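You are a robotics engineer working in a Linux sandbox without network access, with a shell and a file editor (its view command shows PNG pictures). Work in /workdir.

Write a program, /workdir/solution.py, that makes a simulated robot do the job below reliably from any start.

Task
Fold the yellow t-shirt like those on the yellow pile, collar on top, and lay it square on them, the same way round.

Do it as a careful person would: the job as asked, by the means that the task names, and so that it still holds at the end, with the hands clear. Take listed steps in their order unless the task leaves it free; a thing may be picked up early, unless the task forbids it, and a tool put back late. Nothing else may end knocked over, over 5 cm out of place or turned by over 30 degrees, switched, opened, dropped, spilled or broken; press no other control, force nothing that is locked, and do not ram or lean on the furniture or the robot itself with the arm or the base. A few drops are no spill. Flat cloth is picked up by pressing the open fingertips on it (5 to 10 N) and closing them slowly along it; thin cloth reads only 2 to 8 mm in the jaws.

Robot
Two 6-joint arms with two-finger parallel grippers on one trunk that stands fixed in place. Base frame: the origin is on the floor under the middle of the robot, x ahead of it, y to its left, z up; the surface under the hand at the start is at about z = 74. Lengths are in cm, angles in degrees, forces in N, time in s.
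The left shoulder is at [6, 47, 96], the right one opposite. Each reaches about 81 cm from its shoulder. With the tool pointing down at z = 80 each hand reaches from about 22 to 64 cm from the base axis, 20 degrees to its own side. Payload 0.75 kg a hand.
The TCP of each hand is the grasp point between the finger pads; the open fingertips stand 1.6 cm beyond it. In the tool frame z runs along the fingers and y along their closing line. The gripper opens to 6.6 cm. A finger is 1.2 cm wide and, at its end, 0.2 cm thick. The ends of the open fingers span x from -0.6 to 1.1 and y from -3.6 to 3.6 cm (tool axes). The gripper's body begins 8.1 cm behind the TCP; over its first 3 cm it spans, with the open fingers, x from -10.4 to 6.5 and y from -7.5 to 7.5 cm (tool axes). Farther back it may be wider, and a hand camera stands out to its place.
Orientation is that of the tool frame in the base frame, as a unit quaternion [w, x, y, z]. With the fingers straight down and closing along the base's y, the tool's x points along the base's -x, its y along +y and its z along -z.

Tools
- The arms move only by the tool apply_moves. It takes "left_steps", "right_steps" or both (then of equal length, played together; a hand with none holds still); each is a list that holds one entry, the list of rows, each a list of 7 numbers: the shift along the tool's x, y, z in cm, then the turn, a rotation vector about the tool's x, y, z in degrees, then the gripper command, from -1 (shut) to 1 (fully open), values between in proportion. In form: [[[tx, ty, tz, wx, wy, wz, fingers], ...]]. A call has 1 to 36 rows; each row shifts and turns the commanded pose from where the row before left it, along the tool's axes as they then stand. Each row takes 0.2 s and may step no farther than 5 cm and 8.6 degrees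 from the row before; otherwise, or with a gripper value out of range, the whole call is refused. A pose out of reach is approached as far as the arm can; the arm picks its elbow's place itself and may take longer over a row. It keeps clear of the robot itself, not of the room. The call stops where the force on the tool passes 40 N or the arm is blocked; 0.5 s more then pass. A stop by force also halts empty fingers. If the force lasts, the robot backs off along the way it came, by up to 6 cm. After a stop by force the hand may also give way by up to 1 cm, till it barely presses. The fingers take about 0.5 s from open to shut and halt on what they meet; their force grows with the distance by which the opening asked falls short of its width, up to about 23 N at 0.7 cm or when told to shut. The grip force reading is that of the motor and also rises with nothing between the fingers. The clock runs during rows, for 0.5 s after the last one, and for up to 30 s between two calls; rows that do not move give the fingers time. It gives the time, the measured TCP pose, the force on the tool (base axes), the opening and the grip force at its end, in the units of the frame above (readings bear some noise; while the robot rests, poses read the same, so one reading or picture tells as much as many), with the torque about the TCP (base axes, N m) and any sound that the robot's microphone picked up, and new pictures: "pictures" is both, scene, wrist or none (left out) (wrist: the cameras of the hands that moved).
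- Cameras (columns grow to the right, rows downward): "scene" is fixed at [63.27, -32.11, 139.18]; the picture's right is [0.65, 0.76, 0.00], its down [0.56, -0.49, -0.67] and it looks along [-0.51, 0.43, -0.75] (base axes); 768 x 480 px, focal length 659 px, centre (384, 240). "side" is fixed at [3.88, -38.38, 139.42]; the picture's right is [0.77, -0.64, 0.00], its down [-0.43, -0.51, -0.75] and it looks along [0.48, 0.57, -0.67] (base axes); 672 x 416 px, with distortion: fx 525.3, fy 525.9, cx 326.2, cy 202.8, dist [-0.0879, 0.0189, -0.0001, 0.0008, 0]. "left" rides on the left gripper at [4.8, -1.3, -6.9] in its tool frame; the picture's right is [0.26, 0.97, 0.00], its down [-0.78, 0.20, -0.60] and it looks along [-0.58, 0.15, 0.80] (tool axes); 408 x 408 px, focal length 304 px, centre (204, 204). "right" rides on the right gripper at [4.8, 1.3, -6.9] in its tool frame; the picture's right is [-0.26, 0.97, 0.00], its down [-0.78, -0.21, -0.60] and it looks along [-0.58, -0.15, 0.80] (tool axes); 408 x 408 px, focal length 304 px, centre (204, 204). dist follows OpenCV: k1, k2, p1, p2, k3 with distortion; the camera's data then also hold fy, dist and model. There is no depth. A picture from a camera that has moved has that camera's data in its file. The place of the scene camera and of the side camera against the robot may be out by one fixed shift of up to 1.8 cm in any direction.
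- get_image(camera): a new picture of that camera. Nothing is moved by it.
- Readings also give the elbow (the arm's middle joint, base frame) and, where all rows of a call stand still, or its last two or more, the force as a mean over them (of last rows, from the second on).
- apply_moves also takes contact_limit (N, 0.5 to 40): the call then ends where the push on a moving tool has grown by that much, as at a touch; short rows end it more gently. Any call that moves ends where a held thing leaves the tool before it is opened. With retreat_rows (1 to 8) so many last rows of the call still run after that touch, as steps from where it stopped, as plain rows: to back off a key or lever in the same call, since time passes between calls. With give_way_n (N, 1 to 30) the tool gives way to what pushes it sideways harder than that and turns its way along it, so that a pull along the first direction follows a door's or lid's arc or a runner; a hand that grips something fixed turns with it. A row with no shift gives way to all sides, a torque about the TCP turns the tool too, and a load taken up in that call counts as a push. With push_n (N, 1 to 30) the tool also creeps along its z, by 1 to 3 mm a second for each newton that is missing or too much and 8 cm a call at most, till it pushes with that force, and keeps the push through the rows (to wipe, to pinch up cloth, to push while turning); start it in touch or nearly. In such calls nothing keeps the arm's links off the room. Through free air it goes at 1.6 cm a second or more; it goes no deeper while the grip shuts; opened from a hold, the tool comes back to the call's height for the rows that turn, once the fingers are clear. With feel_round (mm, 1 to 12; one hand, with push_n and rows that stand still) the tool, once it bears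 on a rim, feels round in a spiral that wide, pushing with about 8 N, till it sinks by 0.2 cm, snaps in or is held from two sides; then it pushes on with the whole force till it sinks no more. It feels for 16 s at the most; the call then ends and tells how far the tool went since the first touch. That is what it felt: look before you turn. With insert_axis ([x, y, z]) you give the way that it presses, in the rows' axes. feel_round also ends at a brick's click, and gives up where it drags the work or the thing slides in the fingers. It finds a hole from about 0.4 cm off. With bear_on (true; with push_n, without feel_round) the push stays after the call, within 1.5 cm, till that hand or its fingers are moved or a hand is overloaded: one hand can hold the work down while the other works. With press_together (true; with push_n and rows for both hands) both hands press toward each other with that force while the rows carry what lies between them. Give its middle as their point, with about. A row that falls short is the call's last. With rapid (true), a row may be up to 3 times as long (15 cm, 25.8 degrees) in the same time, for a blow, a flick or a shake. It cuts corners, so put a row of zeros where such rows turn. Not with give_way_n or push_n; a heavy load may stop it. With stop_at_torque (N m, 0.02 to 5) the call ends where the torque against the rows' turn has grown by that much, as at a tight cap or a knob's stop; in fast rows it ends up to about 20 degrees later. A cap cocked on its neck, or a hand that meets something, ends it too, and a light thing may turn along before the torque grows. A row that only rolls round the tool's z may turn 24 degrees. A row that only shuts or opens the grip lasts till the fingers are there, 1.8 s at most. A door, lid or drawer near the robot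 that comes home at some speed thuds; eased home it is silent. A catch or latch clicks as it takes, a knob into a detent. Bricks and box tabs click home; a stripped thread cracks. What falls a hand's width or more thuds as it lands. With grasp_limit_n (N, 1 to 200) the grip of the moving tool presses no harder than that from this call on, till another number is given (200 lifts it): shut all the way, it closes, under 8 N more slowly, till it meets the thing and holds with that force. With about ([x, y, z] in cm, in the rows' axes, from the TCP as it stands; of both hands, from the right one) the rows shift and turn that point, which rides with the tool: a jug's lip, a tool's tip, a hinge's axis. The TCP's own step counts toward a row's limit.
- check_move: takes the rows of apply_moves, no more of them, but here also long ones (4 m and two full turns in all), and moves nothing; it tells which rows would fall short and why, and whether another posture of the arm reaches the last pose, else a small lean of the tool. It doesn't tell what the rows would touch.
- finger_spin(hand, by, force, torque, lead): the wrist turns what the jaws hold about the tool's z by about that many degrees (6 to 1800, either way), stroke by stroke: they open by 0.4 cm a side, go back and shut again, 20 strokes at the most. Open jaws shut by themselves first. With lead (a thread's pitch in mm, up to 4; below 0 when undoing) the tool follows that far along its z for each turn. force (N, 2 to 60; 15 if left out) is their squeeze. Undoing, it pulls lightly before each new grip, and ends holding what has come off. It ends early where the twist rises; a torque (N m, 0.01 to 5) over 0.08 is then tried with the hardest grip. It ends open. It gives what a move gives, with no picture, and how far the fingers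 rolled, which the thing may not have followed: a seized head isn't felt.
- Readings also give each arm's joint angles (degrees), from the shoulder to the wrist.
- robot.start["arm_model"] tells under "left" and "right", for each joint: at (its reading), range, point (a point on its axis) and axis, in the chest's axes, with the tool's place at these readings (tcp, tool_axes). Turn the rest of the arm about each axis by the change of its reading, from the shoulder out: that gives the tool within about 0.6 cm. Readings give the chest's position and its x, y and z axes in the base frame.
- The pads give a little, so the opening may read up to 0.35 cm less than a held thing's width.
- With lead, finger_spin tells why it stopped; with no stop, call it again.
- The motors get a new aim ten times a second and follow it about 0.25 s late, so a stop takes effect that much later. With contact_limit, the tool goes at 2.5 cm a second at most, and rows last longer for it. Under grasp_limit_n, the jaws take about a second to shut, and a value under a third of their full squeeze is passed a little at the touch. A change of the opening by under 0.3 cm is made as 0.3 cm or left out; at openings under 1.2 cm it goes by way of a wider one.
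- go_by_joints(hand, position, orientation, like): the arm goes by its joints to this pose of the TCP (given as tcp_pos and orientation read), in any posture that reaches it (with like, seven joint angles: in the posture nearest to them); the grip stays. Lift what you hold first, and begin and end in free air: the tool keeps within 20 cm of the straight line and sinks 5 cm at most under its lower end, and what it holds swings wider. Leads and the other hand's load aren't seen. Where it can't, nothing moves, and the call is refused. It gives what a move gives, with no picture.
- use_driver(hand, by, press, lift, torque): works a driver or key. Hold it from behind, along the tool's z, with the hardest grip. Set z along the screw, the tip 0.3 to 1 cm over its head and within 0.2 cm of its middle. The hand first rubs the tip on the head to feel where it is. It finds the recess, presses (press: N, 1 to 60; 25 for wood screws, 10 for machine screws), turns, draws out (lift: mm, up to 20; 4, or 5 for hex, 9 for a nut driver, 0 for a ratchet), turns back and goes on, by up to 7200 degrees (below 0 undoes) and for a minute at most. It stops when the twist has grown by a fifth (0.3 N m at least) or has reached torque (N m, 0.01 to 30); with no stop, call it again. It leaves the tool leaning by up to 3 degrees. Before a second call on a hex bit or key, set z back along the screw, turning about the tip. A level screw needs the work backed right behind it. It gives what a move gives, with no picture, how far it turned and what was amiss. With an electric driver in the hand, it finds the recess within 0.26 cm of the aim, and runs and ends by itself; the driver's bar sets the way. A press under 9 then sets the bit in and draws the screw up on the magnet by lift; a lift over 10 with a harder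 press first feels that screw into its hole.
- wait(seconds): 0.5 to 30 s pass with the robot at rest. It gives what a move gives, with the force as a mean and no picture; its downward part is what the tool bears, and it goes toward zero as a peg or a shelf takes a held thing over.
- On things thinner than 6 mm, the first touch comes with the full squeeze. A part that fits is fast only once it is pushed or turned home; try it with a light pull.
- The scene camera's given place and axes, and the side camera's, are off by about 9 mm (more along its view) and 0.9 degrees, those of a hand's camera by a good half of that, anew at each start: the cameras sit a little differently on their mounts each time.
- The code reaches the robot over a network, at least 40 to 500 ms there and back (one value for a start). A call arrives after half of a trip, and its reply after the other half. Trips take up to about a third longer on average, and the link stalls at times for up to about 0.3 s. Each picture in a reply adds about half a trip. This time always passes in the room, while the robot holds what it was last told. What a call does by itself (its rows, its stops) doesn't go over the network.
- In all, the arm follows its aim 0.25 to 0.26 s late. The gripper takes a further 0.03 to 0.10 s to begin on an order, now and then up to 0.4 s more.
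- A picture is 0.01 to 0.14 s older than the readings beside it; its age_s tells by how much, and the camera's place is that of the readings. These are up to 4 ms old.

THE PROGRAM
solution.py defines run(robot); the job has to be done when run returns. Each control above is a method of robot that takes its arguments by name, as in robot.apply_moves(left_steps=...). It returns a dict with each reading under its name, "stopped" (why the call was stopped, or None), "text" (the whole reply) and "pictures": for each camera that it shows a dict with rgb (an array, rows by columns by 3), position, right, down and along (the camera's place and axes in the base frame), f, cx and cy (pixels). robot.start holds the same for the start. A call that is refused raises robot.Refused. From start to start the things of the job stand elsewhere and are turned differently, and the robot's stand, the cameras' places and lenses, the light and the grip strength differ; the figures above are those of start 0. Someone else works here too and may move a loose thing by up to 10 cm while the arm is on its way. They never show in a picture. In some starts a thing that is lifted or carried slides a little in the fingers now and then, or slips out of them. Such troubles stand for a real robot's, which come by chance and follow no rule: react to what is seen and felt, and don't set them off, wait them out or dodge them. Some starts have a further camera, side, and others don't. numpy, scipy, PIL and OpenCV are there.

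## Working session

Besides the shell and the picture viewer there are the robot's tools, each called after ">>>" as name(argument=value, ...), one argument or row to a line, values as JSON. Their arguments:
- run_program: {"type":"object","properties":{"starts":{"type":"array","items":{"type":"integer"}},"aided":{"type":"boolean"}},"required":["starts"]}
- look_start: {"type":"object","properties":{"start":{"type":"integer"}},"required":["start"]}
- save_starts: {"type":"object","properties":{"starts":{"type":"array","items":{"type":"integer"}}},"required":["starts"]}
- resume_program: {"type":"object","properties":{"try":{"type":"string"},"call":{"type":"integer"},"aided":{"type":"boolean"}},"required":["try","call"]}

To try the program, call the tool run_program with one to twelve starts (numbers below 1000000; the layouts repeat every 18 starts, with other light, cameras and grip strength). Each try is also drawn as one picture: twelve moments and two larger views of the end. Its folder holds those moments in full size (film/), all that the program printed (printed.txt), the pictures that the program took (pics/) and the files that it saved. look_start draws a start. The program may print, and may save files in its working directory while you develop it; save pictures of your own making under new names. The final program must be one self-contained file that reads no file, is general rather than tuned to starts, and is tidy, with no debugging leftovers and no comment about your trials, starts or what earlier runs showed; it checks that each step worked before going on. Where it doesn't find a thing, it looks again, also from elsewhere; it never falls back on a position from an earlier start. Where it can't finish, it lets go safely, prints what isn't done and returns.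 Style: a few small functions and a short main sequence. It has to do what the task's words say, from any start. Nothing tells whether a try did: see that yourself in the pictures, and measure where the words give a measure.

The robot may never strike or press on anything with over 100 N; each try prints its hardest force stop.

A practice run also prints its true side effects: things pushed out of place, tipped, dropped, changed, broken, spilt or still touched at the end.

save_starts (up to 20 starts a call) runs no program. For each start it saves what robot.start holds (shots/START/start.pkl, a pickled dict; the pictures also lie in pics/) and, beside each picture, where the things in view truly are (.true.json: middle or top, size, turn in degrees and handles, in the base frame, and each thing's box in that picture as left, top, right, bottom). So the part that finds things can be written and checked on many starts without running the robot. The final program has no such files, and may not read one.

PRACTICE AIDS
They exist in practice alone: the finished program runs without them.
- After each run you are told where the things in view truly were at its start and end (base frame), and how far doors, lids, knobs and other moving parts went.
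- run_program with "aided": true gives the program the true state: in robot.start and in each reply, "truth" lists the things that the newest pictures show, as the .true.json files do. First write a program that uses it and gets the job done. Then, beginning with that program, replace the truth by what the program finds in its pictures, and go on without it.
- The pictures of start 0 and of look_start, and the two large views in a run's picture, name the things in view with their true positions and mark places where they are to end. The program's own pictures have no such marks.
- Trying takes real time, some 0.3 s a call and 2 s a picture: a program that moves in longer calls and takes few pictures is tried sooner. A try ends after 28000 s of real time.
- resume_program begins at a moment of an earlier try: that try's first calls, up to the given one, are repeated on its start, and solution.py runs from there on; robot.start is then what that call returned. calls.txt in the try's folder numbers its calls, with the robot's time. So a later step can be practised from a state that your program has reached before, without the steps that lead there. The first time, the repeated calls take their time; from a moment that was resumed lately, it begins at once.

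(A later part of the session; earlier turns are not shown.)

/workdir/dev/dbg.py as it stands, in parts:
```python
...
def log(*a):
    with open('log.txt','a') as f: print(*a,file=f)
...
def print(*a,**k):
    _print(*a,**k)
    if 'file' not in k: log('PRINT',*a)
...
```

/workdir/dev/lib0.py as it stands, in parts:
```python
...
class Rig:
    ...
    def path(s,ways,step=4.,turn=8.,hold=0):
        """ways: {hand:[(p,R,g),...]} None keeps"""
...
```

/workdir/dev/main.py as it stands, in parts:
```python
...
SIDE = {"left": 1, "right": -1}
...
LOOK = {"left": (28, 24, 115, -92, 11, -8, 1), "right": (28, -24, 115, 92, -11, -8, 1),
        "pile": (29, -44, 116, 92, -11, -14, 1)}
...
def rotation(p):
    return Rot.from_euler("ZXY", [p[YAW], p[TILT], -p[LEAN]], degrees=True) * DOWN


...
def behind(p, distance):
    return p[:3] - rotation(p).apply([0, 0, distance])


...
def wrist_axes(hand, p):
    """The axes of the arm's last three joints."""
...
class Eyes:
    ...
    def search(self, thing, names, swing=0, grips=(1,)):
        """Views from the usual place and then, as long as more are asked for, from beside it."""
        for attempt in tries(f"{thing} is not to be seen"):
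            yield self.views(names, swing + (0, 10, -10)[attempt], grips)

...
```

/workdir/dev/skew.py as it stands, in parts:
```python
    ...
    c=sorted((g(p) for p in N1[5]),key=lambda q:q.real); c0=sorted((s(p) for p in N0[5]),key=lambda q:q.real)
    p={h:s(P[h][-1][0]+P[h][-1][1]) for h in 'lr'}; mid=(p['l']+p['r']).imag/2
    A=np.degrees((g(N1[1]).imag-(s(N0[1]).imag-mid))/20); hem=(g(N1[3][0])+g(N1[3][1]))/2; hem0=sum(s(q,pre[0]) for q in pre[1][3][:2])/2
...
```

View /tmp/a.png

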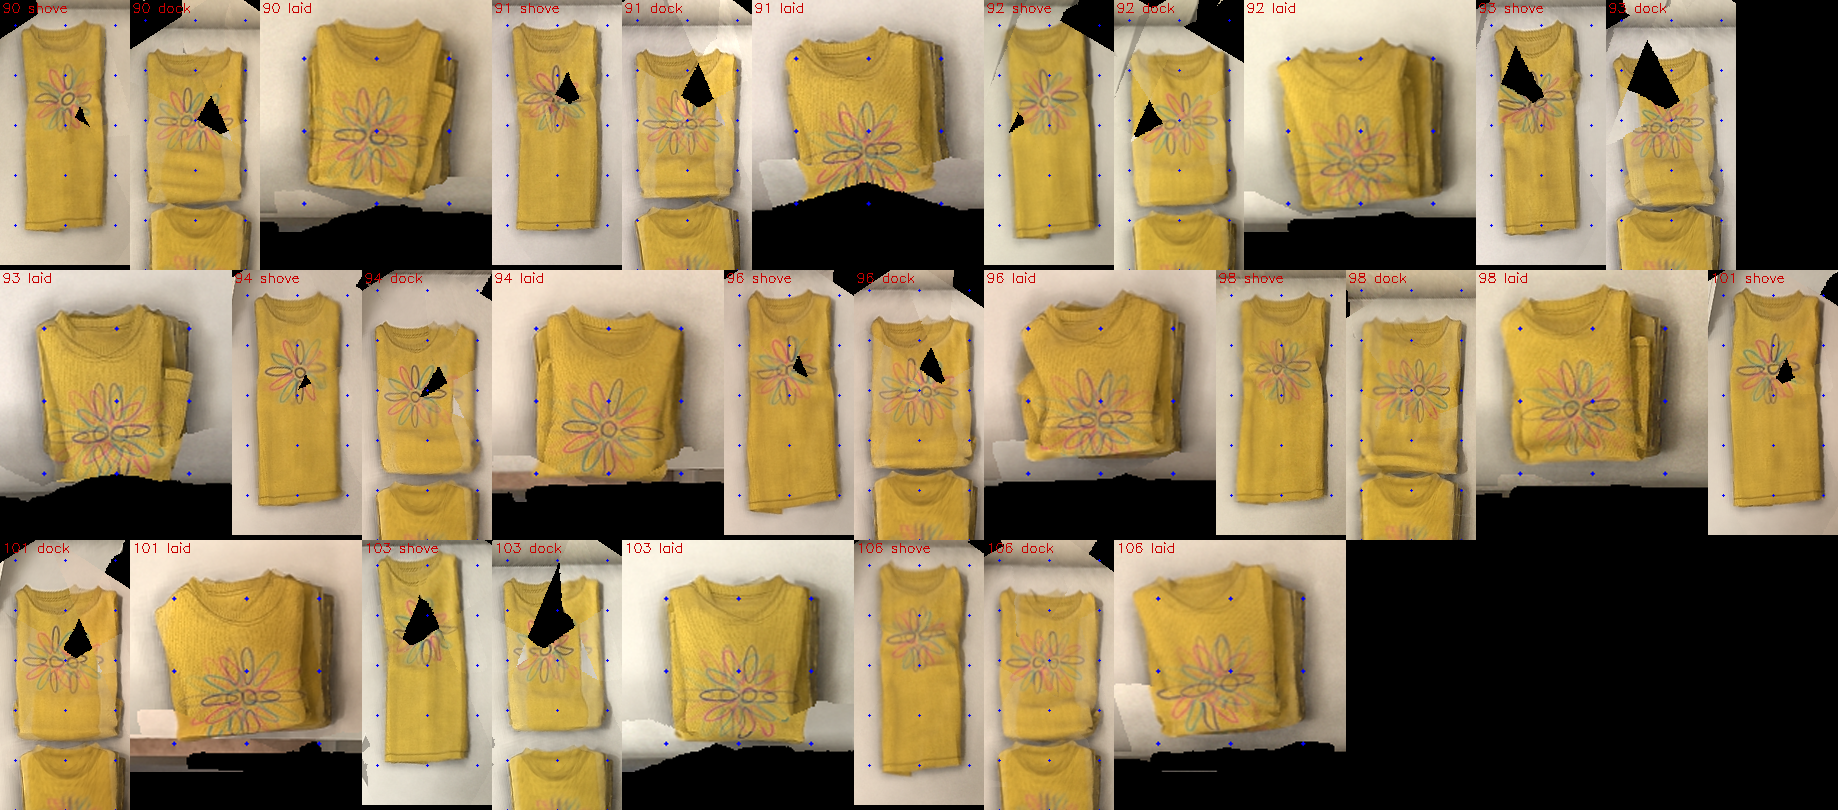

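```bash
cd /workdir && sed -i 's/C(w+o)/C(w[:6]+o)/; s/s(P\[h\]\[-1\]\[0\]+P/s(P[h][-1][0][:6]+P/' dev/skew.py && python3 dev/skew.py 029,033,034 1
```

```text
['run', 'start', 'A', 'B', 'hemx', 'creasey', 'lead', 'dx1', 'dx2', 'dtilt2', 'dtilt1', 'dw', 'dFx', 'dFz', 'dir', 'dir-pre', 'cordir', 'turn', 'dFxlift', 'tiltcmd', 'L']
[[ 29.   54.   -0.2  -6.3  16.3   0.1  -0.4  -0.5   0.   -0.3   0.1  -0.3   0.2  -1.2  -2.3   0.1   1.    4.9  -0.4   2.2  31.1]
 [ 29.   55.    2.1  12.9  16.1   0.3  -0.1  -0.3   0.1  -0.2   0.1   0.5  -0.7   0.3  -1.   -1.    0.9   0.5   1.2  -3.8  32.3]
 [ 29.   56.   -1.2   2.4  16.    0.3   0.1   0.2  -0.1  -0.5   0.5  -0.3   1.1  -2.5   1.5  -1.2  -1.   -0.6   1.5  -1.1  30.8]
 [ 29.   57.    3.6  -6.3  14.5  -1.7   0.1   0.3  -0.2   0.7  -0.5  -0.    0.7   0.2  -0.1   1.2  -2.    2.1   0.3   3.5  31.8]
 [ 29.   59.    6.7  -2.   17.3  -1.3   0.1   0.3  -0.1   0.3  -0.4  -0.   -0.3   1.2   3.    4.6  -2.4   1.7   0.6   1.1  31.5]
 [ 29.   61.    2.1  19.5  16.3  -0.9   0.   -0.2   0.1  -0.1  -1.3  -0.1  -0.2   2.4   2.8   0.1   0.2   6.1   0.2  -9.6  32. ]
 [ 29.   62.    7.2  -9.1  17.9  -1.8   0.    0.2  -0.2   0.2  -0.4   0.1   1.4   1.9   0.    1.7  -1.9   0.   -0.2   3.   30.8]
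 [ 29.   63.   -1.7  -0.5  18.3  -0.7   0.    0.2  -0.2   0.2  -0.2  -0.2  -2.1  -0.9   0.7   1.7  -0.1  -0.2   0.3   1.5  29.8]
 [ 29.   66.    4.2  -0.   15.   -0.9  -0.2   0.2  -0.3   0.1  -0.1   0.2   1.8   3.1   4.4   3.5  -3.1  -4.9   1.7  -0.4  31.3]
 [ 29.   68.    1.3  15.3  14.9  -0.6  -0.2  -0.2  -0.2   0.3  -0.2  -0.1   0.5  -0.7  -6.9  -6.2  -0.7   5.    1.5  -1.5  26.3]
 [ 29.   69.   -3.3  -0.2  12.7  -0.7  -0.1  -0.2   0.1   0.1  -0.3  -0.3   2.    0.8  -0.9  -0.1  -1.1   1.4   0.    2.   31.3]
 [ 29.   70.    3.1  22.2  14.2  -0.2  -0.1   0.1  -0.2   0.2  -0.6  -0.3   1.9   1.5   0.   -3.6   2.5   0.9   0.2  -8.   30.3]
 [ 33.   72.    2.2   1.9  15.4   0.6  -0.2  -0.2  -0.1   0.5  -0.6   0.2   2.    0.   -1.8   2.   -1.4  -2.   -0.4   1.5  30.3]
 [ 33.   73.   -2.7   5.2  13.9  -1.   -0.8  -0.3  -0.4   0.6  -0.8  -0.3   0.2   1.8   4.4   4.4  -2.9  -1.6  -1.8  -3.   31.9]
 [ 33.   75.    2.1  10.4  14.2   0.7  -0.   -0.2   0.   -0.1  -0.2   0.    1.   -0.2  -4.9  -4.9  -0.3  -2.    0.8   3.8  30.9]
 [ 33.   76.   -0.1   1.3  14.9   0.4   0.2   0.1   0.1   0.1   0.2  -0.   -3.4   1.6   0.   -0.5  -0.9  -0.    0.   -2.7  31.5]
 [ 33.   77.   -1.7  -3.3  13.2  -0.6   0.1  -0.2   0.2   0.7  -1.1  -0.    1.6   1.1  -3.5  -3.5   3.3   0.7  -0.4  -1.6  30.1]
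 [ 33.   79.    2.1  11.4   5.   -0.9   0.2   0.1   0.1  -0.1  -0.3  -0.1  -1.2  -1.1   1.3  -0.6  -0.8   2.4  -0.4  -6.1  30. ]
 [ 33.   80.    0.2   3.9  13.4   0.7  -0.2   0.1  -0.2   0.2   0.    0.1   1.   -0.8   0.    2.3  -1.4   0.5   0.4   2.5  29.8]
 [ 33.   81.    1.    3.3  12.7   0.3  -0.5  -0.3  -0.2  -0.5   0.    0.    2.9   1.1   1.    2.3   1.2   2.5  -1.5   2.5  30. ]
 [ 33.   82.   -1.2  17.2   9.3   1.1   0.1  -0.2   0.2   0.4  -0.3   0.3   0.7  -0.4  -1.1  -0.2   2.    0.2   0.4   0.5  29.3]
 [ 33.   84.   -8.1  -4.8   6.9   0.4  -0.2   0.2  -0.4   0.   -0.4  -0.2  -1.1  -0.6   0.    0.8   0.7   0.5   0.2   2.3  26.8]
 [ 33.   87.   -2.3  10.   16.2   0.7   0.6   0.1   0.4  -0.2  -0.2   0.    2.    0.8  -5.   -5.    1.6  -0.2  -0.1   1.   30.2]
 [ 33.   89.   -3.4   9.9  13.6   0.8  -0.    0.   -0.1   0.2  -0.4  -0.    1.1  -0.4  -4.2  -0.8   2.5   2.3   1.5  -0.6  29.5]
 [ 34.   90.   -1.5  -6.3  15.6   0.6  -0.    0.4  -0.2  -0.1   0.2   0.2  -1.2  -1.5  -0.8  -0.8   0.3  -2.9  -0.9   2.8  29.8]
 [ 34.   91.    1.6   8.5  13.2   0.2   0.3  -0.1   0.3   0.3  -0.1   0.1   4.7  -0.6  -1.2  -0.2   2.    6.1  -0.1  -4.   30. ]
 [ 34.   92.    2.6   4.4  14.4  -0.6  -0.1  -0.3   0.    0.   -0.3  -0.   -2.6   1.    1.3  -1.    0.2   0.3  -1.1  -3.   31.8]
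 [ 34.   93.   -0.4 -16.2  14.7  -2.1  -0.4   0.2  -0.5   0.1  -0.9  -0.1   0.3   0.2   4.1   2.1   1.2  -3.1  -0.6   4.8  30.1]
 [ 34.   94.   -2.8   5.1  11.2   0.4  -0.5  -0.4  -0.1   0.6  -0.5   0.   -2.5   0.1   0.8   0.8   0.5  -3.2   0.9  -2.7  30.3]
 [ 34.   96.   -0.4  10.6   6.9   0.6   0.2   0.3  -0.1  -0.2   0.1   0.1   0.5  -1.5   0.   -1.3  -1.4  -1.    0.8   1.7  29.8]
 [ 34.   98.    2.9  -4.3  14.    0.4   0.1  -0.3   0.4   0.   -0.4   0.2   1.5   0.5  -2.    0.    0.6   4.3  -0.7   3.   29.1]
 [ 34.  101.    2.6  15.1  14.8   0.9   0.1   0.1   0.   -0.1  -0.1   0.1  -0.5   0.3   0.   -2.3   0.5   0.    1.8  -5.6  31. ]
 [ 34.  102.   -9.7   7.1   3.7  -0.6   0.    0.1  -0.2   0.5  -0.5  -0.2   0.4   0.3  -9.5  14.1   1.6  10.    1.7   3.1  27. ]
 [ 34.  103.    0.3  10.1  14.   -0.2  -0.6  -0.3  -0.3   0.8  -0.9  -0.3  -3.7   0.3   2.8   2.8  -1.5  -4.8  -0.5   2.3  32. ]
 [ 34.  106.    5.6  13.9  15.1   0.5   0.    0.   -0.   -0.7   0.3  -0.   -0.5   0.3  -0.9  -0.9   1.    0.9   0.8  -6.7  29.3]]
A mean 0.6 sd 2.5 A=1.00 B=0.18 hemx=0.15 creasey=-0.12 lead=0.14 dx1=0.13 dx2=0.02 dtilt2=-0.26 dtilt1=0.15 dw=0.27 dFx=0.03 dFz=0.28 dir=0.16 dir-pre=0.08 cordir=-0.19 turn=0.14 dFxlift=0.17 tiltcmd=-0.28 L=0.05
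B mean 5.2 sd 8.2 A=0.18 B=1.00 hemx=-0.31 creasey=0.45 lead=0.20 dx1=-0.10 dx2=0.19 dtilt2=-0.03 dtilt1=0.13 dw=0.11 dFx=0.03 dFz=-0.02 dir=-0.30 dir-pre=-0.45 cordir=0.16 turn=0.14 dFxlift=0.39 tiltcmd=-0.61 L=-0.16
```

```bash
cd /workdir && cat > dev/pivot.py <<'E'
import sys,re,glob,os,numpy as np,pickle
sys.path.insert(0,'/workdir/dev'); from off import *
np.set_printoptions(precision=2,suppress=True,linewidth=200)
def arr(s): return [np.array(x.split(),float) for x in re.findall(r'\[([^\]]*)\]',s)]
R=[]
for f in sorted(glob.glob('/workdir/runs/0[23]?_start*/log.txt')):
    s=int(re.search(r'start(\d+)',f)[1]); c=[l for l in open(f) if l.startswith('CALIB')]
    if c and s not in [r[0] for r in R] and len(arr(c[0]))==3 and len(arr(c[0])[0])==6: R.append((s,np.array(arr(c[0]))))
E=np.array([r[1] for r in R]); print(len(R),'\nmean',E.mean(0),'\nsd',E.std(0))
for i,(name,h) in enumerate((('pile','right'),('left','left'),('right','right'))):
    p=np.array(m.LOOK[name],float); J=np.linalg.solve(m.wrist_axes(h,p).T,E[:,i,3:].T).T; cam=m.behind(p,1.6)+m.rotation(p).apply([4.8,-1.3*m.SIDE[h],-6.9])
    tip=E[:,i,:3]+np.cross(np.radians(E[:,i,3:]),p[:3]-cam)
    print(name,'joint offsets mean',J.mean(0),'sd',J.std(0),'tip error sd',tip.std(0))
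    A=np.c_[J,np.ones(len(J))]; print(' fit (cm/deg)\n',np.linalg.lstsq(A,tip,rcond=None)[0][:3].round(3).tolist(),'\n true joints',np.cross(np.radians(m.wrist_axes(h,p)),p[:3]-m.behind(p,21.6)).round(3).tolist())
E
python3 dev/pivot.py
```

```text
78 
mean [[-0.01  0.12  0.07  0.34 -0.01  0.67]
 [ 0.02 -0.24  0.2   0.2   0.09 -0.59]
 [-0.    0.11  0.02  0.17  0.27  0.67]] 
sd [[0.11 0.18 0.29 2.11 1.56 1.8 ]
 [0.09 0.25 0.49 2.02 1.44 1.73]
 [0.15 0.2  0.3  1.52 2.19 1.78]]
pile joint offsets mean [ 0.41 -0.29 -0.45] sd [2.44 1.34 1.67] tip error sd [0.35 0.42 0.3 ]
 fit (cm/deg)
 [[-0.085, 0.161, 0.012], [-0.178, -0.023, -0.081], [0.117, -0.038, -0.04]] 
 true joints [[-0.099, 0.333, -0.102], [-0.355, -0.118, -0.043], [-0.0, -0.0, -0.0]]
left joint offsets mean [0.05 0.07 0.64] sd [2.15 1.45 1.94] tip error sd [0.26 0.38 0.5 ]
 fit (cm/deg)
 [[0.141, 0.066, 0.062], [-0.079, 0.153, -0.114], [-0.09, -0.041, 0.007]] 
 true joints [[0.269, 0.22, 0.084], [-0.237, 0.293, -0.007], [-0.0, 0.0, -0.0]]
right joint offsets mean [ 0.35 -0.11 -0.54] sd [2.47 1.34 1.65] tip error sd [0.36 0.36 0.31]
 fit (cm/deg)
 [[-0.135, 0.086, 0.024], [-0.009, -0.208, -0.065], [0.087, -0.024, -0.031]] 
 true joints [[-0.269, 0.22, -0.084], [-0.237, -0.293, -0.007], [0.0, 0.0, 0.0]]
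```

```bash
cd /workdir && cat dev/main.py
```

```text
"""Fold the yellow t-shirt and lay it on the yellow pile.

Points and directions on the table are complex numbers, x + iy. A hand's pose is an array:
fingertip x, y, z, then yaw, tilt (along the closing line), lean (across it) and grip command.
"""
import re
from contextlib import contextmanager, suppress

import cv2
import numpy as np
from scipy.ndimage import map_coordinates
from scipy.optimize import least_squares
from scipy.spatial.transform import Rotation as Rot
from scipy.stats import theilslopes

HANDS = ("left", "right")
SIDE = {"left": 1, "right": -1}
SHOULDER = {"left": 6 + 47j, "right": 6 - 47j}
X, Y, Z, YAW, TILT, LEAN, GRIP = range(7)
DOWN = Rot.from_euler("y", 180, degrees=True)
TIP, WRIST = 1.6, 21.6  # the fingertip beyond the TCP and the wrist behind the fingertip
SHOULDER_Z, LINK, REACH = 96, 30.3, 58.5  # the wrist keeps within REACH of the shoulder
TABLE = 74.0
PILE_TOP, PILE_LENGTH, PILE_WIDTH = 78.2, 22.9, 18.9
LOOK = {"left": (28, 24, 115, -92, 11, -8, 1), "right": (28, -24, 115, 92, -11, -8, 1),
        "pile": (29, -44, 116, 92, -11, -14, 1)}
TWO_LAYERS = 0.24  # the least opening of jaws that hold the shirt's front and back
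SPLAY = 20  # turns the hands' bodies toward the robot where they work far out
TUCK, MIDDLE = 9.5, 20.8  # the cross folds of the strip: from its hem, and from its neck
NECK_X, DOCK_X = 80.5, 31.8  # where the neck and the pile lie for the last fold
CELL = 0.25
GRID = np.arange(10, 92, CELL)[None, :] + 1j * np.arange(-78, 46, CELL)[:, None]


class Trouble(Exception):
    """A step did not work."""


def tries(failure, count=3):
    """A few goes at a step, which is to leave the loop once it has worked."""
    yield from range(count)
    raise Trouble(failure)


def unit(degrees):
    return np.exp(1j * np.radians(degrees))


def angle(direction):
    return np.angle(direction, deg=True)


# ---------------------------------------------------------------- moving

def pose(at, z, yaw, tilt=0, lean=0, grip=1):
    return np.array([at.real, at.imag, z, yaw, tilt, lean, grip], float)


def change(p, by=0j, **values):
    q = p + [by.real, by.imag, 0, 0, 0, 0, 0]
    for name, value in values.items():
        q[("x", "y", "z", "yaw", "tilt", "lean", "grip").index(name)] = value
    return q


def rotation(p):
    return Rot.from_euler("ZXY", [p[YAW], p[TILT], -p[LEAN]], degrees=True) * DOWN


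def posed(tip, turn, like):
    """The pose with this fingertip and rotation; its grip and its whole turns of yaw are those of another."""
    yaw, tilt, lean = (turn * DOWN.inv()).as_euler("ZXY", degrees=True)
    return np.array([*tip, like[YAW] + (yaw - like[YAW] + 180) % 360 - 180, tilt, -lean, like[GRIP]])


def behind(p, distance):
    return p[:3] - rotation(p).apply([0, 0, distance])


def wrist(hand, p):
    """The wrist's place, from the shoulder."""
    return behind(p, WRIST) - [SHOULDER[hand].real, SHOULDER[hand].imag, SHOULDER_Z]


def stretch(hand, p):
    """How far the arm has to reach for a pose; a low wrist, which strains the shoulder, counts as farther."""
    place = wrist(hand, p)
    return np.linalg.norm(place) + max(0, -place[Z] - 1) * 0.5


def wrist_axes(hand, p):
    """The axes of the arm's last three joints."""
    place, tool = wrist(hand, p), rotation(p).apply([0, 0, 1])
    below = np.cross(place, np.cross(place, [0, 0, 1]))
    forearm = place / 2 + below / np.linalg.norm(below) * np.sqrt(max(0, LINK ** 2 - place @ place / 4))
    axes = np.array([forearm, np.cross(forearm, tool), tool])
    return axes / np.linalg.norm(axes, axis=1, keepdims=True)


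def within_reach(hand, p, reach=REACH):
    """The pose, leaning by no more than the arm needs to get there."""
    for slant in (2, -2):
        while reach < stretch(hand, p) > stretch(hand, q := change(p, lean=np.clip(p[LEAN] + slant, -44, 44))):
            p = q
    return p


def eased(hand, p):
    """The pose, with the wrist drawn toward the shoulder if the arm is too short for it."""
    way = unit(angle(wrist(hand, p) @ [1, 1j, 0]) - p[YAW])
    slant = np.array([0, 0, 0, 0, way.imag, way.real, 0])
    while REACH + 0.8 < stretch(hand, p) > stretch(hand, p + slant):
        p = p + slant
    return p


def in_rows(starts, ways, step, grip_step):
    """The hands' ways in equally many rows, none of them too long."""
    path = {hand: [starts[hand]] for hand in ways}
    for goals in zip(*ways.values()):
        gaps = [goal - path[hand][-1] for hand, goal in zip(ways, goals)]
        count = max(max(np.linalg.norm(g[:3]) / step, np.linalg.norm(g[3:6]) / 6.5, abs(g[GRIP]) / grip_step, 1)
                    for g in gaps)
        for hand, goal in zip(ways, goals):
            path[hand] += list(np.linspace(path[hand][-1], goal, int(np.ceil(count - 1e-6)) + 1)[1:])
    return {hand: poses[1:] for hand, poses in path.items()}


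def row(p, q):
    """The robot's row from one pose to the next."""
    back = rotation(p).inv()
    return [*back.apply(behind(q, TIP) - behind(p, TIP)).tolist(),
            *(back * rotation(q)).as_rotvec(degrees=True).tolist(), float(np.clip(q[GRIP], -1, 1))]


def easy_yaw(hand, yaw):
    """Of the two yaws with this closing line, the one that is easier on the wrist."""
    easy = -55 * SIDE[hand]
    return easy + (yaw - easy + 90) % 180 - 90


class Arms:
    """Moves the hands through poses and keeps track of where they are commanded to be."""

    def __init__(self, robot):
        self.robot, self.reply = robot, robot.start
        self.aim = {hand: self.reading(hand, pose(0j, 0, 0)) for hand in HANDS}
        self.wrist_offsets = {hand: np.zeros(3) for hand in HANDS}
        self.holding = {}

    def reading(self, hand, like):
        turn = Rot.from_quat(np.roll(self.reply[hand + "_orientation"], -1))
        return posed(self.reply[hand + "_tcp_pos"] + turn.apply([0, 0, TIP]), turn, like)

    def width(self, hand):
        return self.reply[hand + "_grip_width"]

    def trued(self, hand, p):
        """The pose to ask for so that the hand truly stands as wanted, though its wrist joints read wrong."""
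        error = Rot.from_rotvec(self.wrist_offsets[hand] @ wrist_axes(hand, p), degrees=True)
        return posed(p[:3], error.inv() * rotation(p), p)

    def go(self, ways, step=4.0, grip_step=0.7, hold=0, **options):
        """Take each hand through its list of poses, all in step, and hold for some rows."""
        path = in_rows(self.aim, ways, step, grip_step)
        if "push_n" in options:  # press straight down, however the hands lean
            down = sum(rotation(p).inv().apply([0, 0, -1]) for poses in path.values() for p in poses)
            options["insert_axis"] = (down / np.linalg.norm(down)).tolist()
        else:
            path = {hand: [eased(hand, p) for p in poses] for hand, poses in path.items()}
        path = {hand: poses + poses[-1:] * hold for hand, poses in path.items()}
        for _ in tries("an arm cannot follow its way", 8):
            path = in_rows(self.aim, path, step, grip_step)
            done = self.send({hand: poses[:36] for hand, poses in path.items()}, options)
            path = {hand: poses[done:] for hand, poses in path.items()}
            if not any(path.values()):
                return

    def send(self, path, options):
        """One call of the robot. Gives the number of rows that are done with."""
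        steps = {hand + "_steps": [[row(p, q) for p, q in zip([self.aim[hand]] + poses, poses)]]
                 for hand, poses in path.items()}
        try:
            self.reply = self.robot.apply_moves(**steps, **options)
        except self.robot.Refused as refusal:
            raise Trouble(refusal) from None
        short = re.search(r"hand out of reach.*?row (\d+).*?short by ([\d.]+) cm", self.reply["text"])
        for hand, poses in path.items():
            astray = self.reply["stopped"] or short or "push_n" in options
            last = poses[min(int(short[1]), len(poses)) - 1] if short else poses[-1]
            self.aim[hand] = self.reading(hand, last) if astray else last
        if self.reply["stopped"] or short and float(short[2]) > 2:
            raise Trouble(self.reply["stopped"] or "a pose is out of reach")
        return int(short[1]) if short else 36

    def follow(self, ways, **options):
        self.go({hand: [self.trued(hand, p) for p in way] for hand, way in ways.items()}, **options)

    def rise(self, hands=HANDS, z=88):
        self.go({hand: [change(self.aim[hand], z=max(z, self.aim[hand][Z]))] for hand in hands})

    def hover(self, spots):
        """Come down from above to just over the spots."""
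        self.follow({hand: [change(p, z=p[Z] + 12), change(p, z=p[Z] + 4)] for hand, p in spots.items()})
        for hand, p in spots.items():  # the next rows make up for what the hand trails its command
            self.aim[hand] = np.r_[self.reading(hand, p)[:Z], self.aim[hand][Z:]]
        self.follow({hand: [change(p, z=p[Z] + 0.6)] for hand, p in spots.items()}, step=1.2, hold=1)

    def shut_on(self, hands, press):
        """Press down and shut the fingers. Cloth that shifts between them ends a call early."""
        self.go({hand: [self.aim[hand]] for hand in hands}, hold=5, push_n=press)
        for _ in range(4):
            with suppress(Trouble):
                return self.go({hand: [self.aim[hand]] * 2 + [change(self.aim[hand], grip=-1)] for hand in hands},
                               grip_step=0.2, hold=1, push_n=press)
            for hand in hands:
                self.aim[hand][GRIP] = self.width(hand) / 3.3 - 1.1 if self.width(hand) > 2 else -1

    def pinch(self, spots, press):
        """Press the open fingertips on the cloth and close them along it, till each hand holds front and back.

        A hand that gets too little tries again, farther in from the edge. Gives the spots that are held.
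        """
        spots = {hand: within_reach(hand, p, REACH - 2 + stretch(hand, p) - stretch(hand, self.trued(hand, p)))
                 for hand, p in spots.items()}
        inward = unit(angle((spots["right"] - spots["left"])[:2] @ [1, 1j]))
        self.hover(spots)
        self.holding = spots
        self.shut_on(spots, press)
        for tilt in (0, 2.5, -2.5):
            if not (weak := [hand for hand in HANDS if not TWO_LAYERS <= self.width(hand) < 1.5]):
                break
            for hand in weak:
                by = 1.1 if self.width(hand) < 0.1 else 0.5
                spots[hand] = change(spots[hand], by * SIDE[hand] * inward, lean=spots[hand][LEAN] + 3.3 * by)
            self.go({hand: [change(self.aim[hand], z=self.aim[hand][Z] + z, grip=grip) for z, grip in ((1.3, -1), (2.6, -0.2))]
                     for hand in weak})
            self.hover({hand: change(spots[hand], tilt=spots[hand][TILT] + tilt, grip=spots[hand][GRIP] + 0.3)
                        for hand in weak})
            self.shut_on(weak, press + 2)
        if min(map(self.width, HANDS)) < 0.1:
            raise Trouble("a hand gets no hold of the cloth")
        return spots

    def release(self, ways):
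        self.follow(ways, step=2.5)
        self.holding = {}

    def let_go(self):
        """Put down what the hands hold where they took it up, and take them clear."""
        with suppress(Trouble):
            if self.holding:
                self.follow({hand: [change(p, z=p[Z] + 1.5, grip=-1)] for hand, p in self.holding.items()}, step=2)
        self.holding = {}
        with suppress(Trouble):
            self.go({hand: [change(self.aim[hand], grip=max(0, self.aim[hand][GRIP]))] for hand in HANDS})
        with suppress(Trouble):
            self.rise()

    @contextmanager
    def guard(self):
        """If a move goes wrong, let go, so that the step can look at what came of it."""
        try:
            yield
        except Trouble as trouble:
            print("A move was cut short:", trouble)
            self.let_go()


# ---------------------------------------------------------------- seeing


def grow(mask, cells):
    return cv2.dilate(mask.astype(np.uint8), cv2.getStructuringElement(cv2.MORPH_ELLIPSE, (2 * cells + 1,) * 2)) > 0


def sample(image, at):
    return map_coordinates(image, [at.imag, at.real], float, order=1, mode="nearest")


def distance_field(mask):
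    """Distance to the mask's edge in cells, below zero inside."""
    inside = mask.astype(np.uint8)
    field = cv2.distanceTransform(1 - inside, cv2.DIST_L2, 5) - cv2.distanceTransform(inside, cv2.DIST_L2, 5)
    return cv2.GaussianBlur(field - 0.5 * np.sign(field), (0, 0), 1)


def on_grid(image, at):
    return sample(image, (at - GRID[0, 0]) / CELL)


def contours(mask, least):
    found = cv2.findContours(mask.astype(np.uint8), cv2.RETR_EXTERNAL, cv2.CHAIN_APPROX_NONE)[0]
    return [c for c in found if cv2.contourArea(c) > least]


def filled(shape, outlines):
    return cv2.drawContours(np.zeros(shape, np.uint8), outlines, -1, 1, -1) > 0


class View:
    """One picture of a hand's camera: where it shows yellow cloth, and where the fingers hide the table."""

    def __init__(self, picture, error):
        self.picture, self.error = picture, error
        self.centre = picture["cx"] + 1j * picture["cy"] - (0.5 + 0.5j)
        self.rgb = cv2.GaussianBlur(picture["rgb"].astype(np.float32), (0, 0), 0.8)
        r, g, b = self.rgb.transpose(2, 0, 1)
        tone = (np.minimum(r, g) - b) / (np.minimum(r, g) + 6) * (g > 0.55 * r) * (g < 1.15 * r)
        level, light = (np.median(a[tone > 0.5]) if (tone > 0.5).any() else 1 for a in (tone, r))
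        light = max(light, 0.8 * np.percentile(r, 85))
        self.hue = g / (r + 6)
        yellow = (tone > 0.6 * level) & (r > 0.2 * light)
        dark = (self.rgb.max(2) < 0.42 * light) & ~yellow
        labels = cv2.connectedComponents(cv2.morphologyEx(dark.astype(np.uint8), cv2.MORPH_OPEN, np.ones((5, 5))))[1]
        self.hidden = grow(np.isin(labels, np.r_[labels[:, 0], labels[:, -1], labels[-1]]) & (labels > 0), 4)
        self.hidden |= np.pad(np.zeros(np.subtract(r.shape, 6), bool), 3, constant_values=True)
        self.blobs = contours(~grow(~grow(yellow, 2), 2), 500)
        self.yellow = filled(r.shape, self.blobs)

    def camera(self):
        axes = [self.picture[name] for name in ("right", "down", "along")]
        return self.picture["position"] + self.error[:3], Rot.from_rotvec(self.error[3:], degrees=True).apply(axes)

    def pixel(self, at, z):
        place, axes = self.camera()
        q = (np.stack([at.real, at.imag, np.full(at.shape, z)], -1) - place) @ axes.T
        return self.centre + self.picture["f"] * (q[..., 0] + 1j * q[..., 1]) / np.maximum(q[..., 2], 1)

    def point(self, pixel, z):
        place, axes = self.camera()
        q = (pixel - self.centre) / self.picture["f"]
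        ray = np.c_[q.real, q.imag, np.ones(len(q))] @ axes
        return (place + ray * ((z - place[2]) / np.minimum(ray[:, 2:], -0.05)))[:, :2] @ [1, 1j]


def swung(error, degrees):
    """A camera's errors of place and direction, once its arm has swung about the shoulder."""
< truncated lines 340-666 >
...fsets["left"] + offsets["right"])
        self.offsets = offsets
        self.spread(0.5)

    def follow(self, frame, floor, points, **options):
        self.arms.follow(self.ways(frame, floor, points), **options)

    def release(self, frame, floor, forward, z, tilt, away):
        self.arms.release(self.ways(frame, floor, [(forward, z + 0.1, tilt, -0.2), (forward + away, z + 3, tilt, -0.2),
                                                   (forward + away, 12, tilt, -0.2)]))


def shove(arms, strip):
    """Slide the strip lengthwise away from the robot. Its drag draws the hands together, so they spread."""
    crest, start = Crest(arms, max(6.4, strip.width / 2 - 2.55), SPLAY), strip.across(19.5)
    shift = NECK_X - 19.5 - start.origin
    shift = shift.real + 1j * np.clip(shift.imag, -2, 2)
    turn = np.clip(-angle(start.direction), -6, 6)
    poses = []
    for t in np.linspace(0, 1, 7):
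        poses.append(crest.poses(Frame(start.origin + shift * t, start.direction * unit(turn * t)), 0, TABLE + 0.3, 0, 1))
        crest.spread(0.4 if t == 0 else 0.12)
    slide(arms, {hand: [both[hand] for both in poses] for hand in HANDS}, TABLE + 0.3, 0.15)


def tuck(arms, strip):
    """Lift the strip near its hem till the hem hangs free, and lay it down with the hem beneath."""
    line, crest = strip.across(strip.length - TUCK), Crest(arms, max(5.9, strip.width / 2 - 2.2))
    crest.take(line)
    crest.follow(line, TABLE, [(1, 4, -10), (11, 14, -32)], step=2, hold=1)
    crest.follow(line, TABLE, [(9, 9.5, -32), (4.5, 5.7, -25), (1, 3.2, -15), (-0.5, 1.8, -5)], step=2, hold=1)
    crest.release(line, TABLE, -0.5, 1.8, -5, -0.7)


def drag_onto(arms, strip, way, pile):
    """Take the strip by its middle, roll that over the tucked end and draw it across the pile, collar trailing.

    The aim lies a little to the left, since the shirt creeps ahead when the pile is pushed back.
    """
    line, crest = strip.across(MIDDLE), Crest(arms, max(5.6, strip.width / 2 - 2.4), SPLAY)
    crest.take(line)
    crest.follow(line, TABLE, [(way * (unit(a).real - 1), 1.5 + way * unit(a).imag, -15) for a in (12, 35, 60)], step=1.6)
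    pile = Frame(pile.world(1j), pile.direction * unit(-1.5))
    end = -9.55 + max(0, 21 - min(p[X] for p in crest.poses(pile, -9.55, PILE_TOP).values()))  # clear of the robot
    arms.holding = crest.poses(pile, end, PILE_TOP + 0.9, 14)
    crest.follow(pile, PILE_TOP, [(12, 12.5, -15), (4, 12, -10), (-3, 7, 0)], step=1.6)
    crest.follow(pile, PILE_TOP, [(end, 2.4, 14)], step=1.4, hold=1)
    crest.release(pile, PILE_TOP, end, 2.4, 14, 0)


# ---------------------------------------------------------------- sliding the pile

class Push:
    """A push of the pile by one of its sides, along the arc from one frame to another. The frames may be arrays."""

    def __init__(self, start, end):
        self.start, self.end = start, end
        self.turn = angle(end.direction / start.direction)
        chord = (end.origin - start.origin) / start.direction / unit(self.turn / 2) + 1e-6
        self.side = unit(90 * np.round(angle(chord) / 90))
        self.chord = chord / self.side
        self.depth = np.where(abs(self.side.imag) > 0.5, PILE_WIDTH, PILE_LENGTH) / 2
        self.room = (PILE_WIDTH + PILE_LENGTH) / 2 - self.depth - 5.5
        self.offset = -(self.depth * self.chord.imag + 120 * np.radians(self.turn)) / np.maximum(self.chord.real, 4)

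    def at(self, t):
        """The pile's frame, the fingertips' place and their heading after a share of the push."""
        arc = self.chord * t * np.sinc(self.turn * t / 360) / np.sinc(self.turn / 360) * unit(self.turn * t / 2)
        pile = Frame(self.start.world(arc * self.side), self.start.direction * unit(self.turn * t))
        tips = pile.world(self.side * (1j * np.clip(self.offset, -self.room, self.room) - self.depth))
        return pile, tips, pile.direction * self.side

    def strain(self, hand, margin=0):
        """How far the push takes a hand too near the robot or too far from its shoulder."""
        strain = 0
        for t in (0, 0.5, 1):
            _, tips, heading = self.at(t)
            outward = tips - 2.5 * heading * (t == 0) - SHOULDER[hand]
            radial = (outward / heading).real / abs(outward)
            faults = (4 * (20.2 + margin + 2.5 * heading.real - outward.real), (abs(outward) + margin - 57 - 3 * radial) / 2,
                      radial * (radial > 0) * (33 - abs(outward)) / 4, outward.imag * SIDE[hand] - 18)
            strain = strain + sum(np.maximum(0, fault) ** 2 for fault in faults)
        return strain

    def cost(self, intrusion, margin=0):
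        """How awkward and how unsure the push is. The collar end is soft, and best not pushed on."""
        cost = (6 + (self.chord.real / 27) ** 4 + (self.chord.imag / 1.2) ** 2 + (self.offset / self.room) ** 4
                + (self.turn / 40) ** 4 + 10 * (self.side.real < -0.5) + np.maximum(0, 3 - self.chord.real) ** 2
                + np.minimum(*(self.strain(hand, margin) for hand in HANDS)))
        for pile in (self.at(0.4)[0], self.at(0.7)[0], self.end):
            cost = cost + np.maximum(0, 30.5 - pile.origin.real) ** 2 + np.maximum(0, intrusion(pile)) ** 2
        return cost

    def way(self, hand, lean, gap):
        """The hand's poses, from a gap before the pile. It leans back as far as the robot and the wall leave room."""
        t = np.r_[0, np.linspace(0, 1, int(abs(self.chord) / 3.2) + 2)]
        _, tips, heading = self.at(t)
        room = min((tips[0].real - 25) / max(heading[0].real, 0.1), (tips[0].imag + 51) / max(heading[0].imag, 0.1)) - 0.5
        tips[0] -= (gap - 0.8 * (room < 0)) * heading[0]
        outward = tips - SHOULDER[hand]
        yaw, lean = angle(heading[0]) + self.turn * t, min(lean, max(4, 2.7 * room))
        yaw -= 360 * np.round((yaw - angle(outward)).mean() / 360)
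        if abs(yaw - angle(outward)).max() > 160:
            yaw, lean = yaw - 180 * np.sign((yaw - angle(outward)).mean()), -lean
        return [within_reach(hand, pose(at, TABLE + 0.6, a, lean=lean)) for at, a in zip(tips, yaw)]


def plan_push(pile, goal, slack, intrusion):
    """The first of up to four pushes that bring the pile most surely to the goal, give or take a slight turn."""
    sides, lengths, bends = (a.ravel() for a in np.meshgrid(unit(90 * np.arange(4)), np.arange(3, 32, 2.5),
                                                            np.linspace(-2.4, 2.4, 9)))
    turns = np.clip(lengths * bends, -45, 45)
    arcs = sides * lengths * unit(turns / 2)
    misses = np.linspace(-slack, slack, 5)
    via, to_go = Frame(np.full(5, goal.origin), goal.direction * unit(misses)), (misses / 8) ** 2
    x, y, azimuth = (a.ravel() for a in np.meshgrid(np.arange(32, 60, 4.5), np.arange(-55, -9, 4.5), np.arange(-40, 41, 10)))
    stages = (Frame(via[:, None].world(arcs).ravel(), (via.direction[:, None] * unit(turns)).ravel()),
              Frame(x + 1j * y, unit(azimuth)), Frame(pile.world(arcs), pile.direction * unit(turns)))

    def totals(start, margin=0):
        push = Push(start, via)
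        unsure = ((push.chord.real / 18) ** 2 + (push.turn / (12 + slack)) ** 2) * (via.origin == goal.origin)
        return push.cost(intrusion, margin) + unsure + to_go

    for stage in stages:
        least = totals(stage[:, None], margin=1).min(1)
        best = least.argsort()[:400]
        via = Frame(np.r_[via.origin, stage.origin[best]], np.r_[via.direction, stage.direction[best]])
        to_go = np.r_[to_go, least[best]]
    return Push(pile, via[totals(pile).argmin()])


def push_pile(arms, push, lean):
    """Feel for the table beside the pile, and push the pile with the fingertips held just clear of the table."""
    hand = min(reversed(HANDS), key=push.strain)
    for gap in tries("the fingers find no room beside the pile", 2):
        way = push.way(hand, lean, 3.3 + 2 * gap)
        arms.hover({hand: way[0]})
        arms.go({hand: [arms.aim[hand]]}, hold=7, push_n=5)
        if arms.aim[hand][Z] < TABLE + 1.5:
            break
        arms.rise([hand])
    table, lift, heading = arms.aim[hand][Z], 1.05, push.at(0.5)[2]
    for p in way:  # fingertips that go away from the shoulder would lock on the table; the others may brush it
        arms.follow({hand: [change(p, z=table + lift)]}, contact_limit=25)
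        level = table + np.clip(0.5 + unit(angle((p[X] + 1j * p[Y] - SHOULDER[hand]) / heading)).real, 0.15, 0.85)
        lift = max(0.8, lift + 0.7 * (level - arms.reading(hand, p)[Z]))
    arms.go({hand: [change(arms.aim[hand], -2 * push.at(1)[2], z=table + lift + 1)]})


class Pile:
    """The pile of folded shirts: where it stood, and where it was seen last."""

    def __init__(self, arms, eyes):
        self.arms, self.eyes, self.top = arms, eyes, PILE_TOP
        self.home = self.frame = eyes.first_pile()

    def look(self, guess=None, grips=(1,)):
        self.frame, self.views = self.eyes.pile(guess or self.frame, self.top, grips)

    def slide(self, goal, slack, arrived, intrusion=lambda pile: -1):
        """Push the pile and look at it, till it has arrived. It is kept from the wall and from overshooting."""
        right = min(self.home.origin.imag - 2.5, SHOULDER["right"].imag + 3)
        left = max(self.frame.origin.imag, goal.origin.imag) + 1
        blocked = False
        for count in tries("the pile does not get to its place", 10):
            if arrived(self.frame, count):
                return
            push = plan_push(self.frame, goal, slack,
                             lambda pile: np.maximum(intrusion(pile), np.maximum(right - pile.origin.imag, pile.origin.imag - left)))
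            lean, blocked = 0 if blocked else 13, True
            with self.arms.guard():
                push_pile(self.arms, push, lean)
                blocked = False
            self.look(push.at(0.5 if blocked else 1)[0])

    def cloth(self, z):
        """The yellow cells at a height on and beside the pile, in its frame."""
        cells = [s.cells for s in shapes(self.views, [z]) if abs(s.middle - self.frame.origin) < 45]
        if not cells:
            raise Trouble("the pile is not to be seen")
        return self.frame.local(np.concatenate(cells))


# ---------------------------------------------------------------- the steps

def turn_crosswise(arms, eyes, pattern):
    """Turn the shirt's collar to the left, so that each hand reaches one end of the side folds."""
    shirt = pattern.frame
    y = shirt.world(pattern.length / 2).imag
    goal = Frame(45.3 + 1j * (y + np.clip(1 - y, -4.5, 4.5) + pattern.length / 2), -1j)
    for _ in tries("the shirt does not turn crosswise"):
        with arms.guard():
            turn_cloth(arms, shirt, goal, (5.5 + 8j, 37 - 8.5j), TABLE - 0.3, 1.5)
        shirt = pattern.locate(eyes.cloth())
        if shirt.near(goal, 5, 10):
            return shirt


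def fold_sides(arms, eyes, pattern, shirt):
    """Fold the near side under, then the far one."""
    for count in tries("the near side does not fold under"):
        with arms.guard():
            fold_side(arms, pattern, shirt, -1)
        shape = eyes.cloth()
        shirt = pattern.locate_by_half(shape, shirt)
        if shape.breadth(shirt.direction) < pattern.half_span + 7.8 + 2 * count:
            break
    for _ in tries("the far side does not fold under"):
        with arms.guard():
            fold_side(arms, pattern, shirt, 1)
        shape = eyes.cloth()
        if shape.breadth(shirt.direction) < PILE_WIDTH + 4.5:
            return Strip(shape.cells, shirt.direction)
        shirt = pattern.locate_by_half(shape, shirt)


def turn_collar_away(arms, eyes, strip):
    goal = Frame(69 + 0j, unit(177))
    for _ in tries("the folded shirt does not turn"):
        with arms.guard():
            turn_cloth(arms, strip.frame, goal, (10 + 0.5j, 36 - 1j), TABLE - 0.05, 0.6)
        strip = Strip(eyes.cloth((-1, 1)).cells, -1 - 1j)
        if strip.frame.near(goal, 7, 15):
            return strip


def make_room(arms, eyes, strip):
    for _ in tries("the folded shirt does not slide out"):
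        with arms.guard():
            shove(arms, strip)
        strip = Strip(eyes.cloth((-1, 1)).cells, part=(15, 42))
        if strip.frame.origin.real > NECK_X - 3.5:
            return strip


def tuck_hem(arms, eyes, pattern, strip):
    for _ in tries("the hem does not tuck under"):
        with arms.guard():
            tuck(arms, strip)
        strip = Strip(eyes.cloth((-1, 1)).cells, part=(4, 26))
        if strip.length < pattern.length - 0.7 * TUCK:
            return strip


def fetch_pile(pile, strip):
    """Slide the pile in between the robot and the shirt."""
    dock = Frame(DOCK_X + 1j * strip.frame.world(strip.length + 10).imag, (-strip.frame.direction) ** 0.5)

    def intrusion(frame):
        edge = [frame.local(strip.frame.world(strip.length - u + 0.5j * v * strip.width))
                for u, v in ((0, -1), (0, 0), (0, 1), (7, 1), (14, 1), (21, 1))]
        overlaps = [np.minimum(PILE_LENGTH / 2 + 2.5 - abs(p.real), PILE_WIDTH / 2 + 5 - abs(p.imag)) for p in edge]
        return np.max(overlaps, 0)

    def arrived(frame, count):
        miss = dock.local(frame.origin)
        return frame.near(dock, 4 + 0.2 * count, 12 + count) and miss.imag > -2 and miss.real > -1.5 - 0.1 * count

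    pile.slide(dock, 4, arrived, intrusion)


def lay_on_pile(arms, pile, way):
    """Make the last fold by drawing the strip onto the pile."""
    for _ in tries("the shirt does not get onto the pile"):
        pile.look(grips=(-1, 1))
        cells = pile.cloth(TABLE + 0.6)
        cells = cells[cells.real > PILE_LENGTH / 2 + 3.5]
        if len(cells) == 0 or cells.real.max() < PILE_LENGTH / 2 + MIDDLE + 3:
            raise Trouble("the shirt lies only partly on the pile")
        with arms.guard():
            drag_onto(arms, Strip(pile.frame.world(cells), part=(4, 26)), way, pile.frame)
        pile.top = PILE_TOP + 1
        pile.look()
        cells = pile.cloth(PILE_TOP - 1)
        if np.percentile(np.maximum(abs(cells.real) - PILE_LENGTH / 2, abs(cells.imag) - PILE_WIDTH / 2), 99.5) < 3:
            return


def put_pile_back(pile):
    pile.slide(pile.home, 14, lambda frame, count: frame.near(pile.home, 2.4 + 0.15 * count, 17 + count))


def run(robot):
    arms = Arms(robot)
    eyes = Eyes(arms)
    try:
        pattern = eyes.first_look()
        shirt = turn_crosswise(arms, eyes, pattern)
        strip = fold_sides(arms, eyes, pattern, shirt)
        strip = turn_collar_away(arms, eyes, strip)
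        strip = make_room(arms, eyes, strip)
        strip = tuck_hem(arms, eyes, pattern, strip)
        pile = Pile(arms, eyes)
        try:
            fetch_pile(pile, strip)
            lay_on_pile(arms, pile, strip.length - MIDDLE)
        finally:
            put_pile_back(pile)
    except Trouble as trouble:
        arms.let_go()
        print("Not done:", trouble)
```

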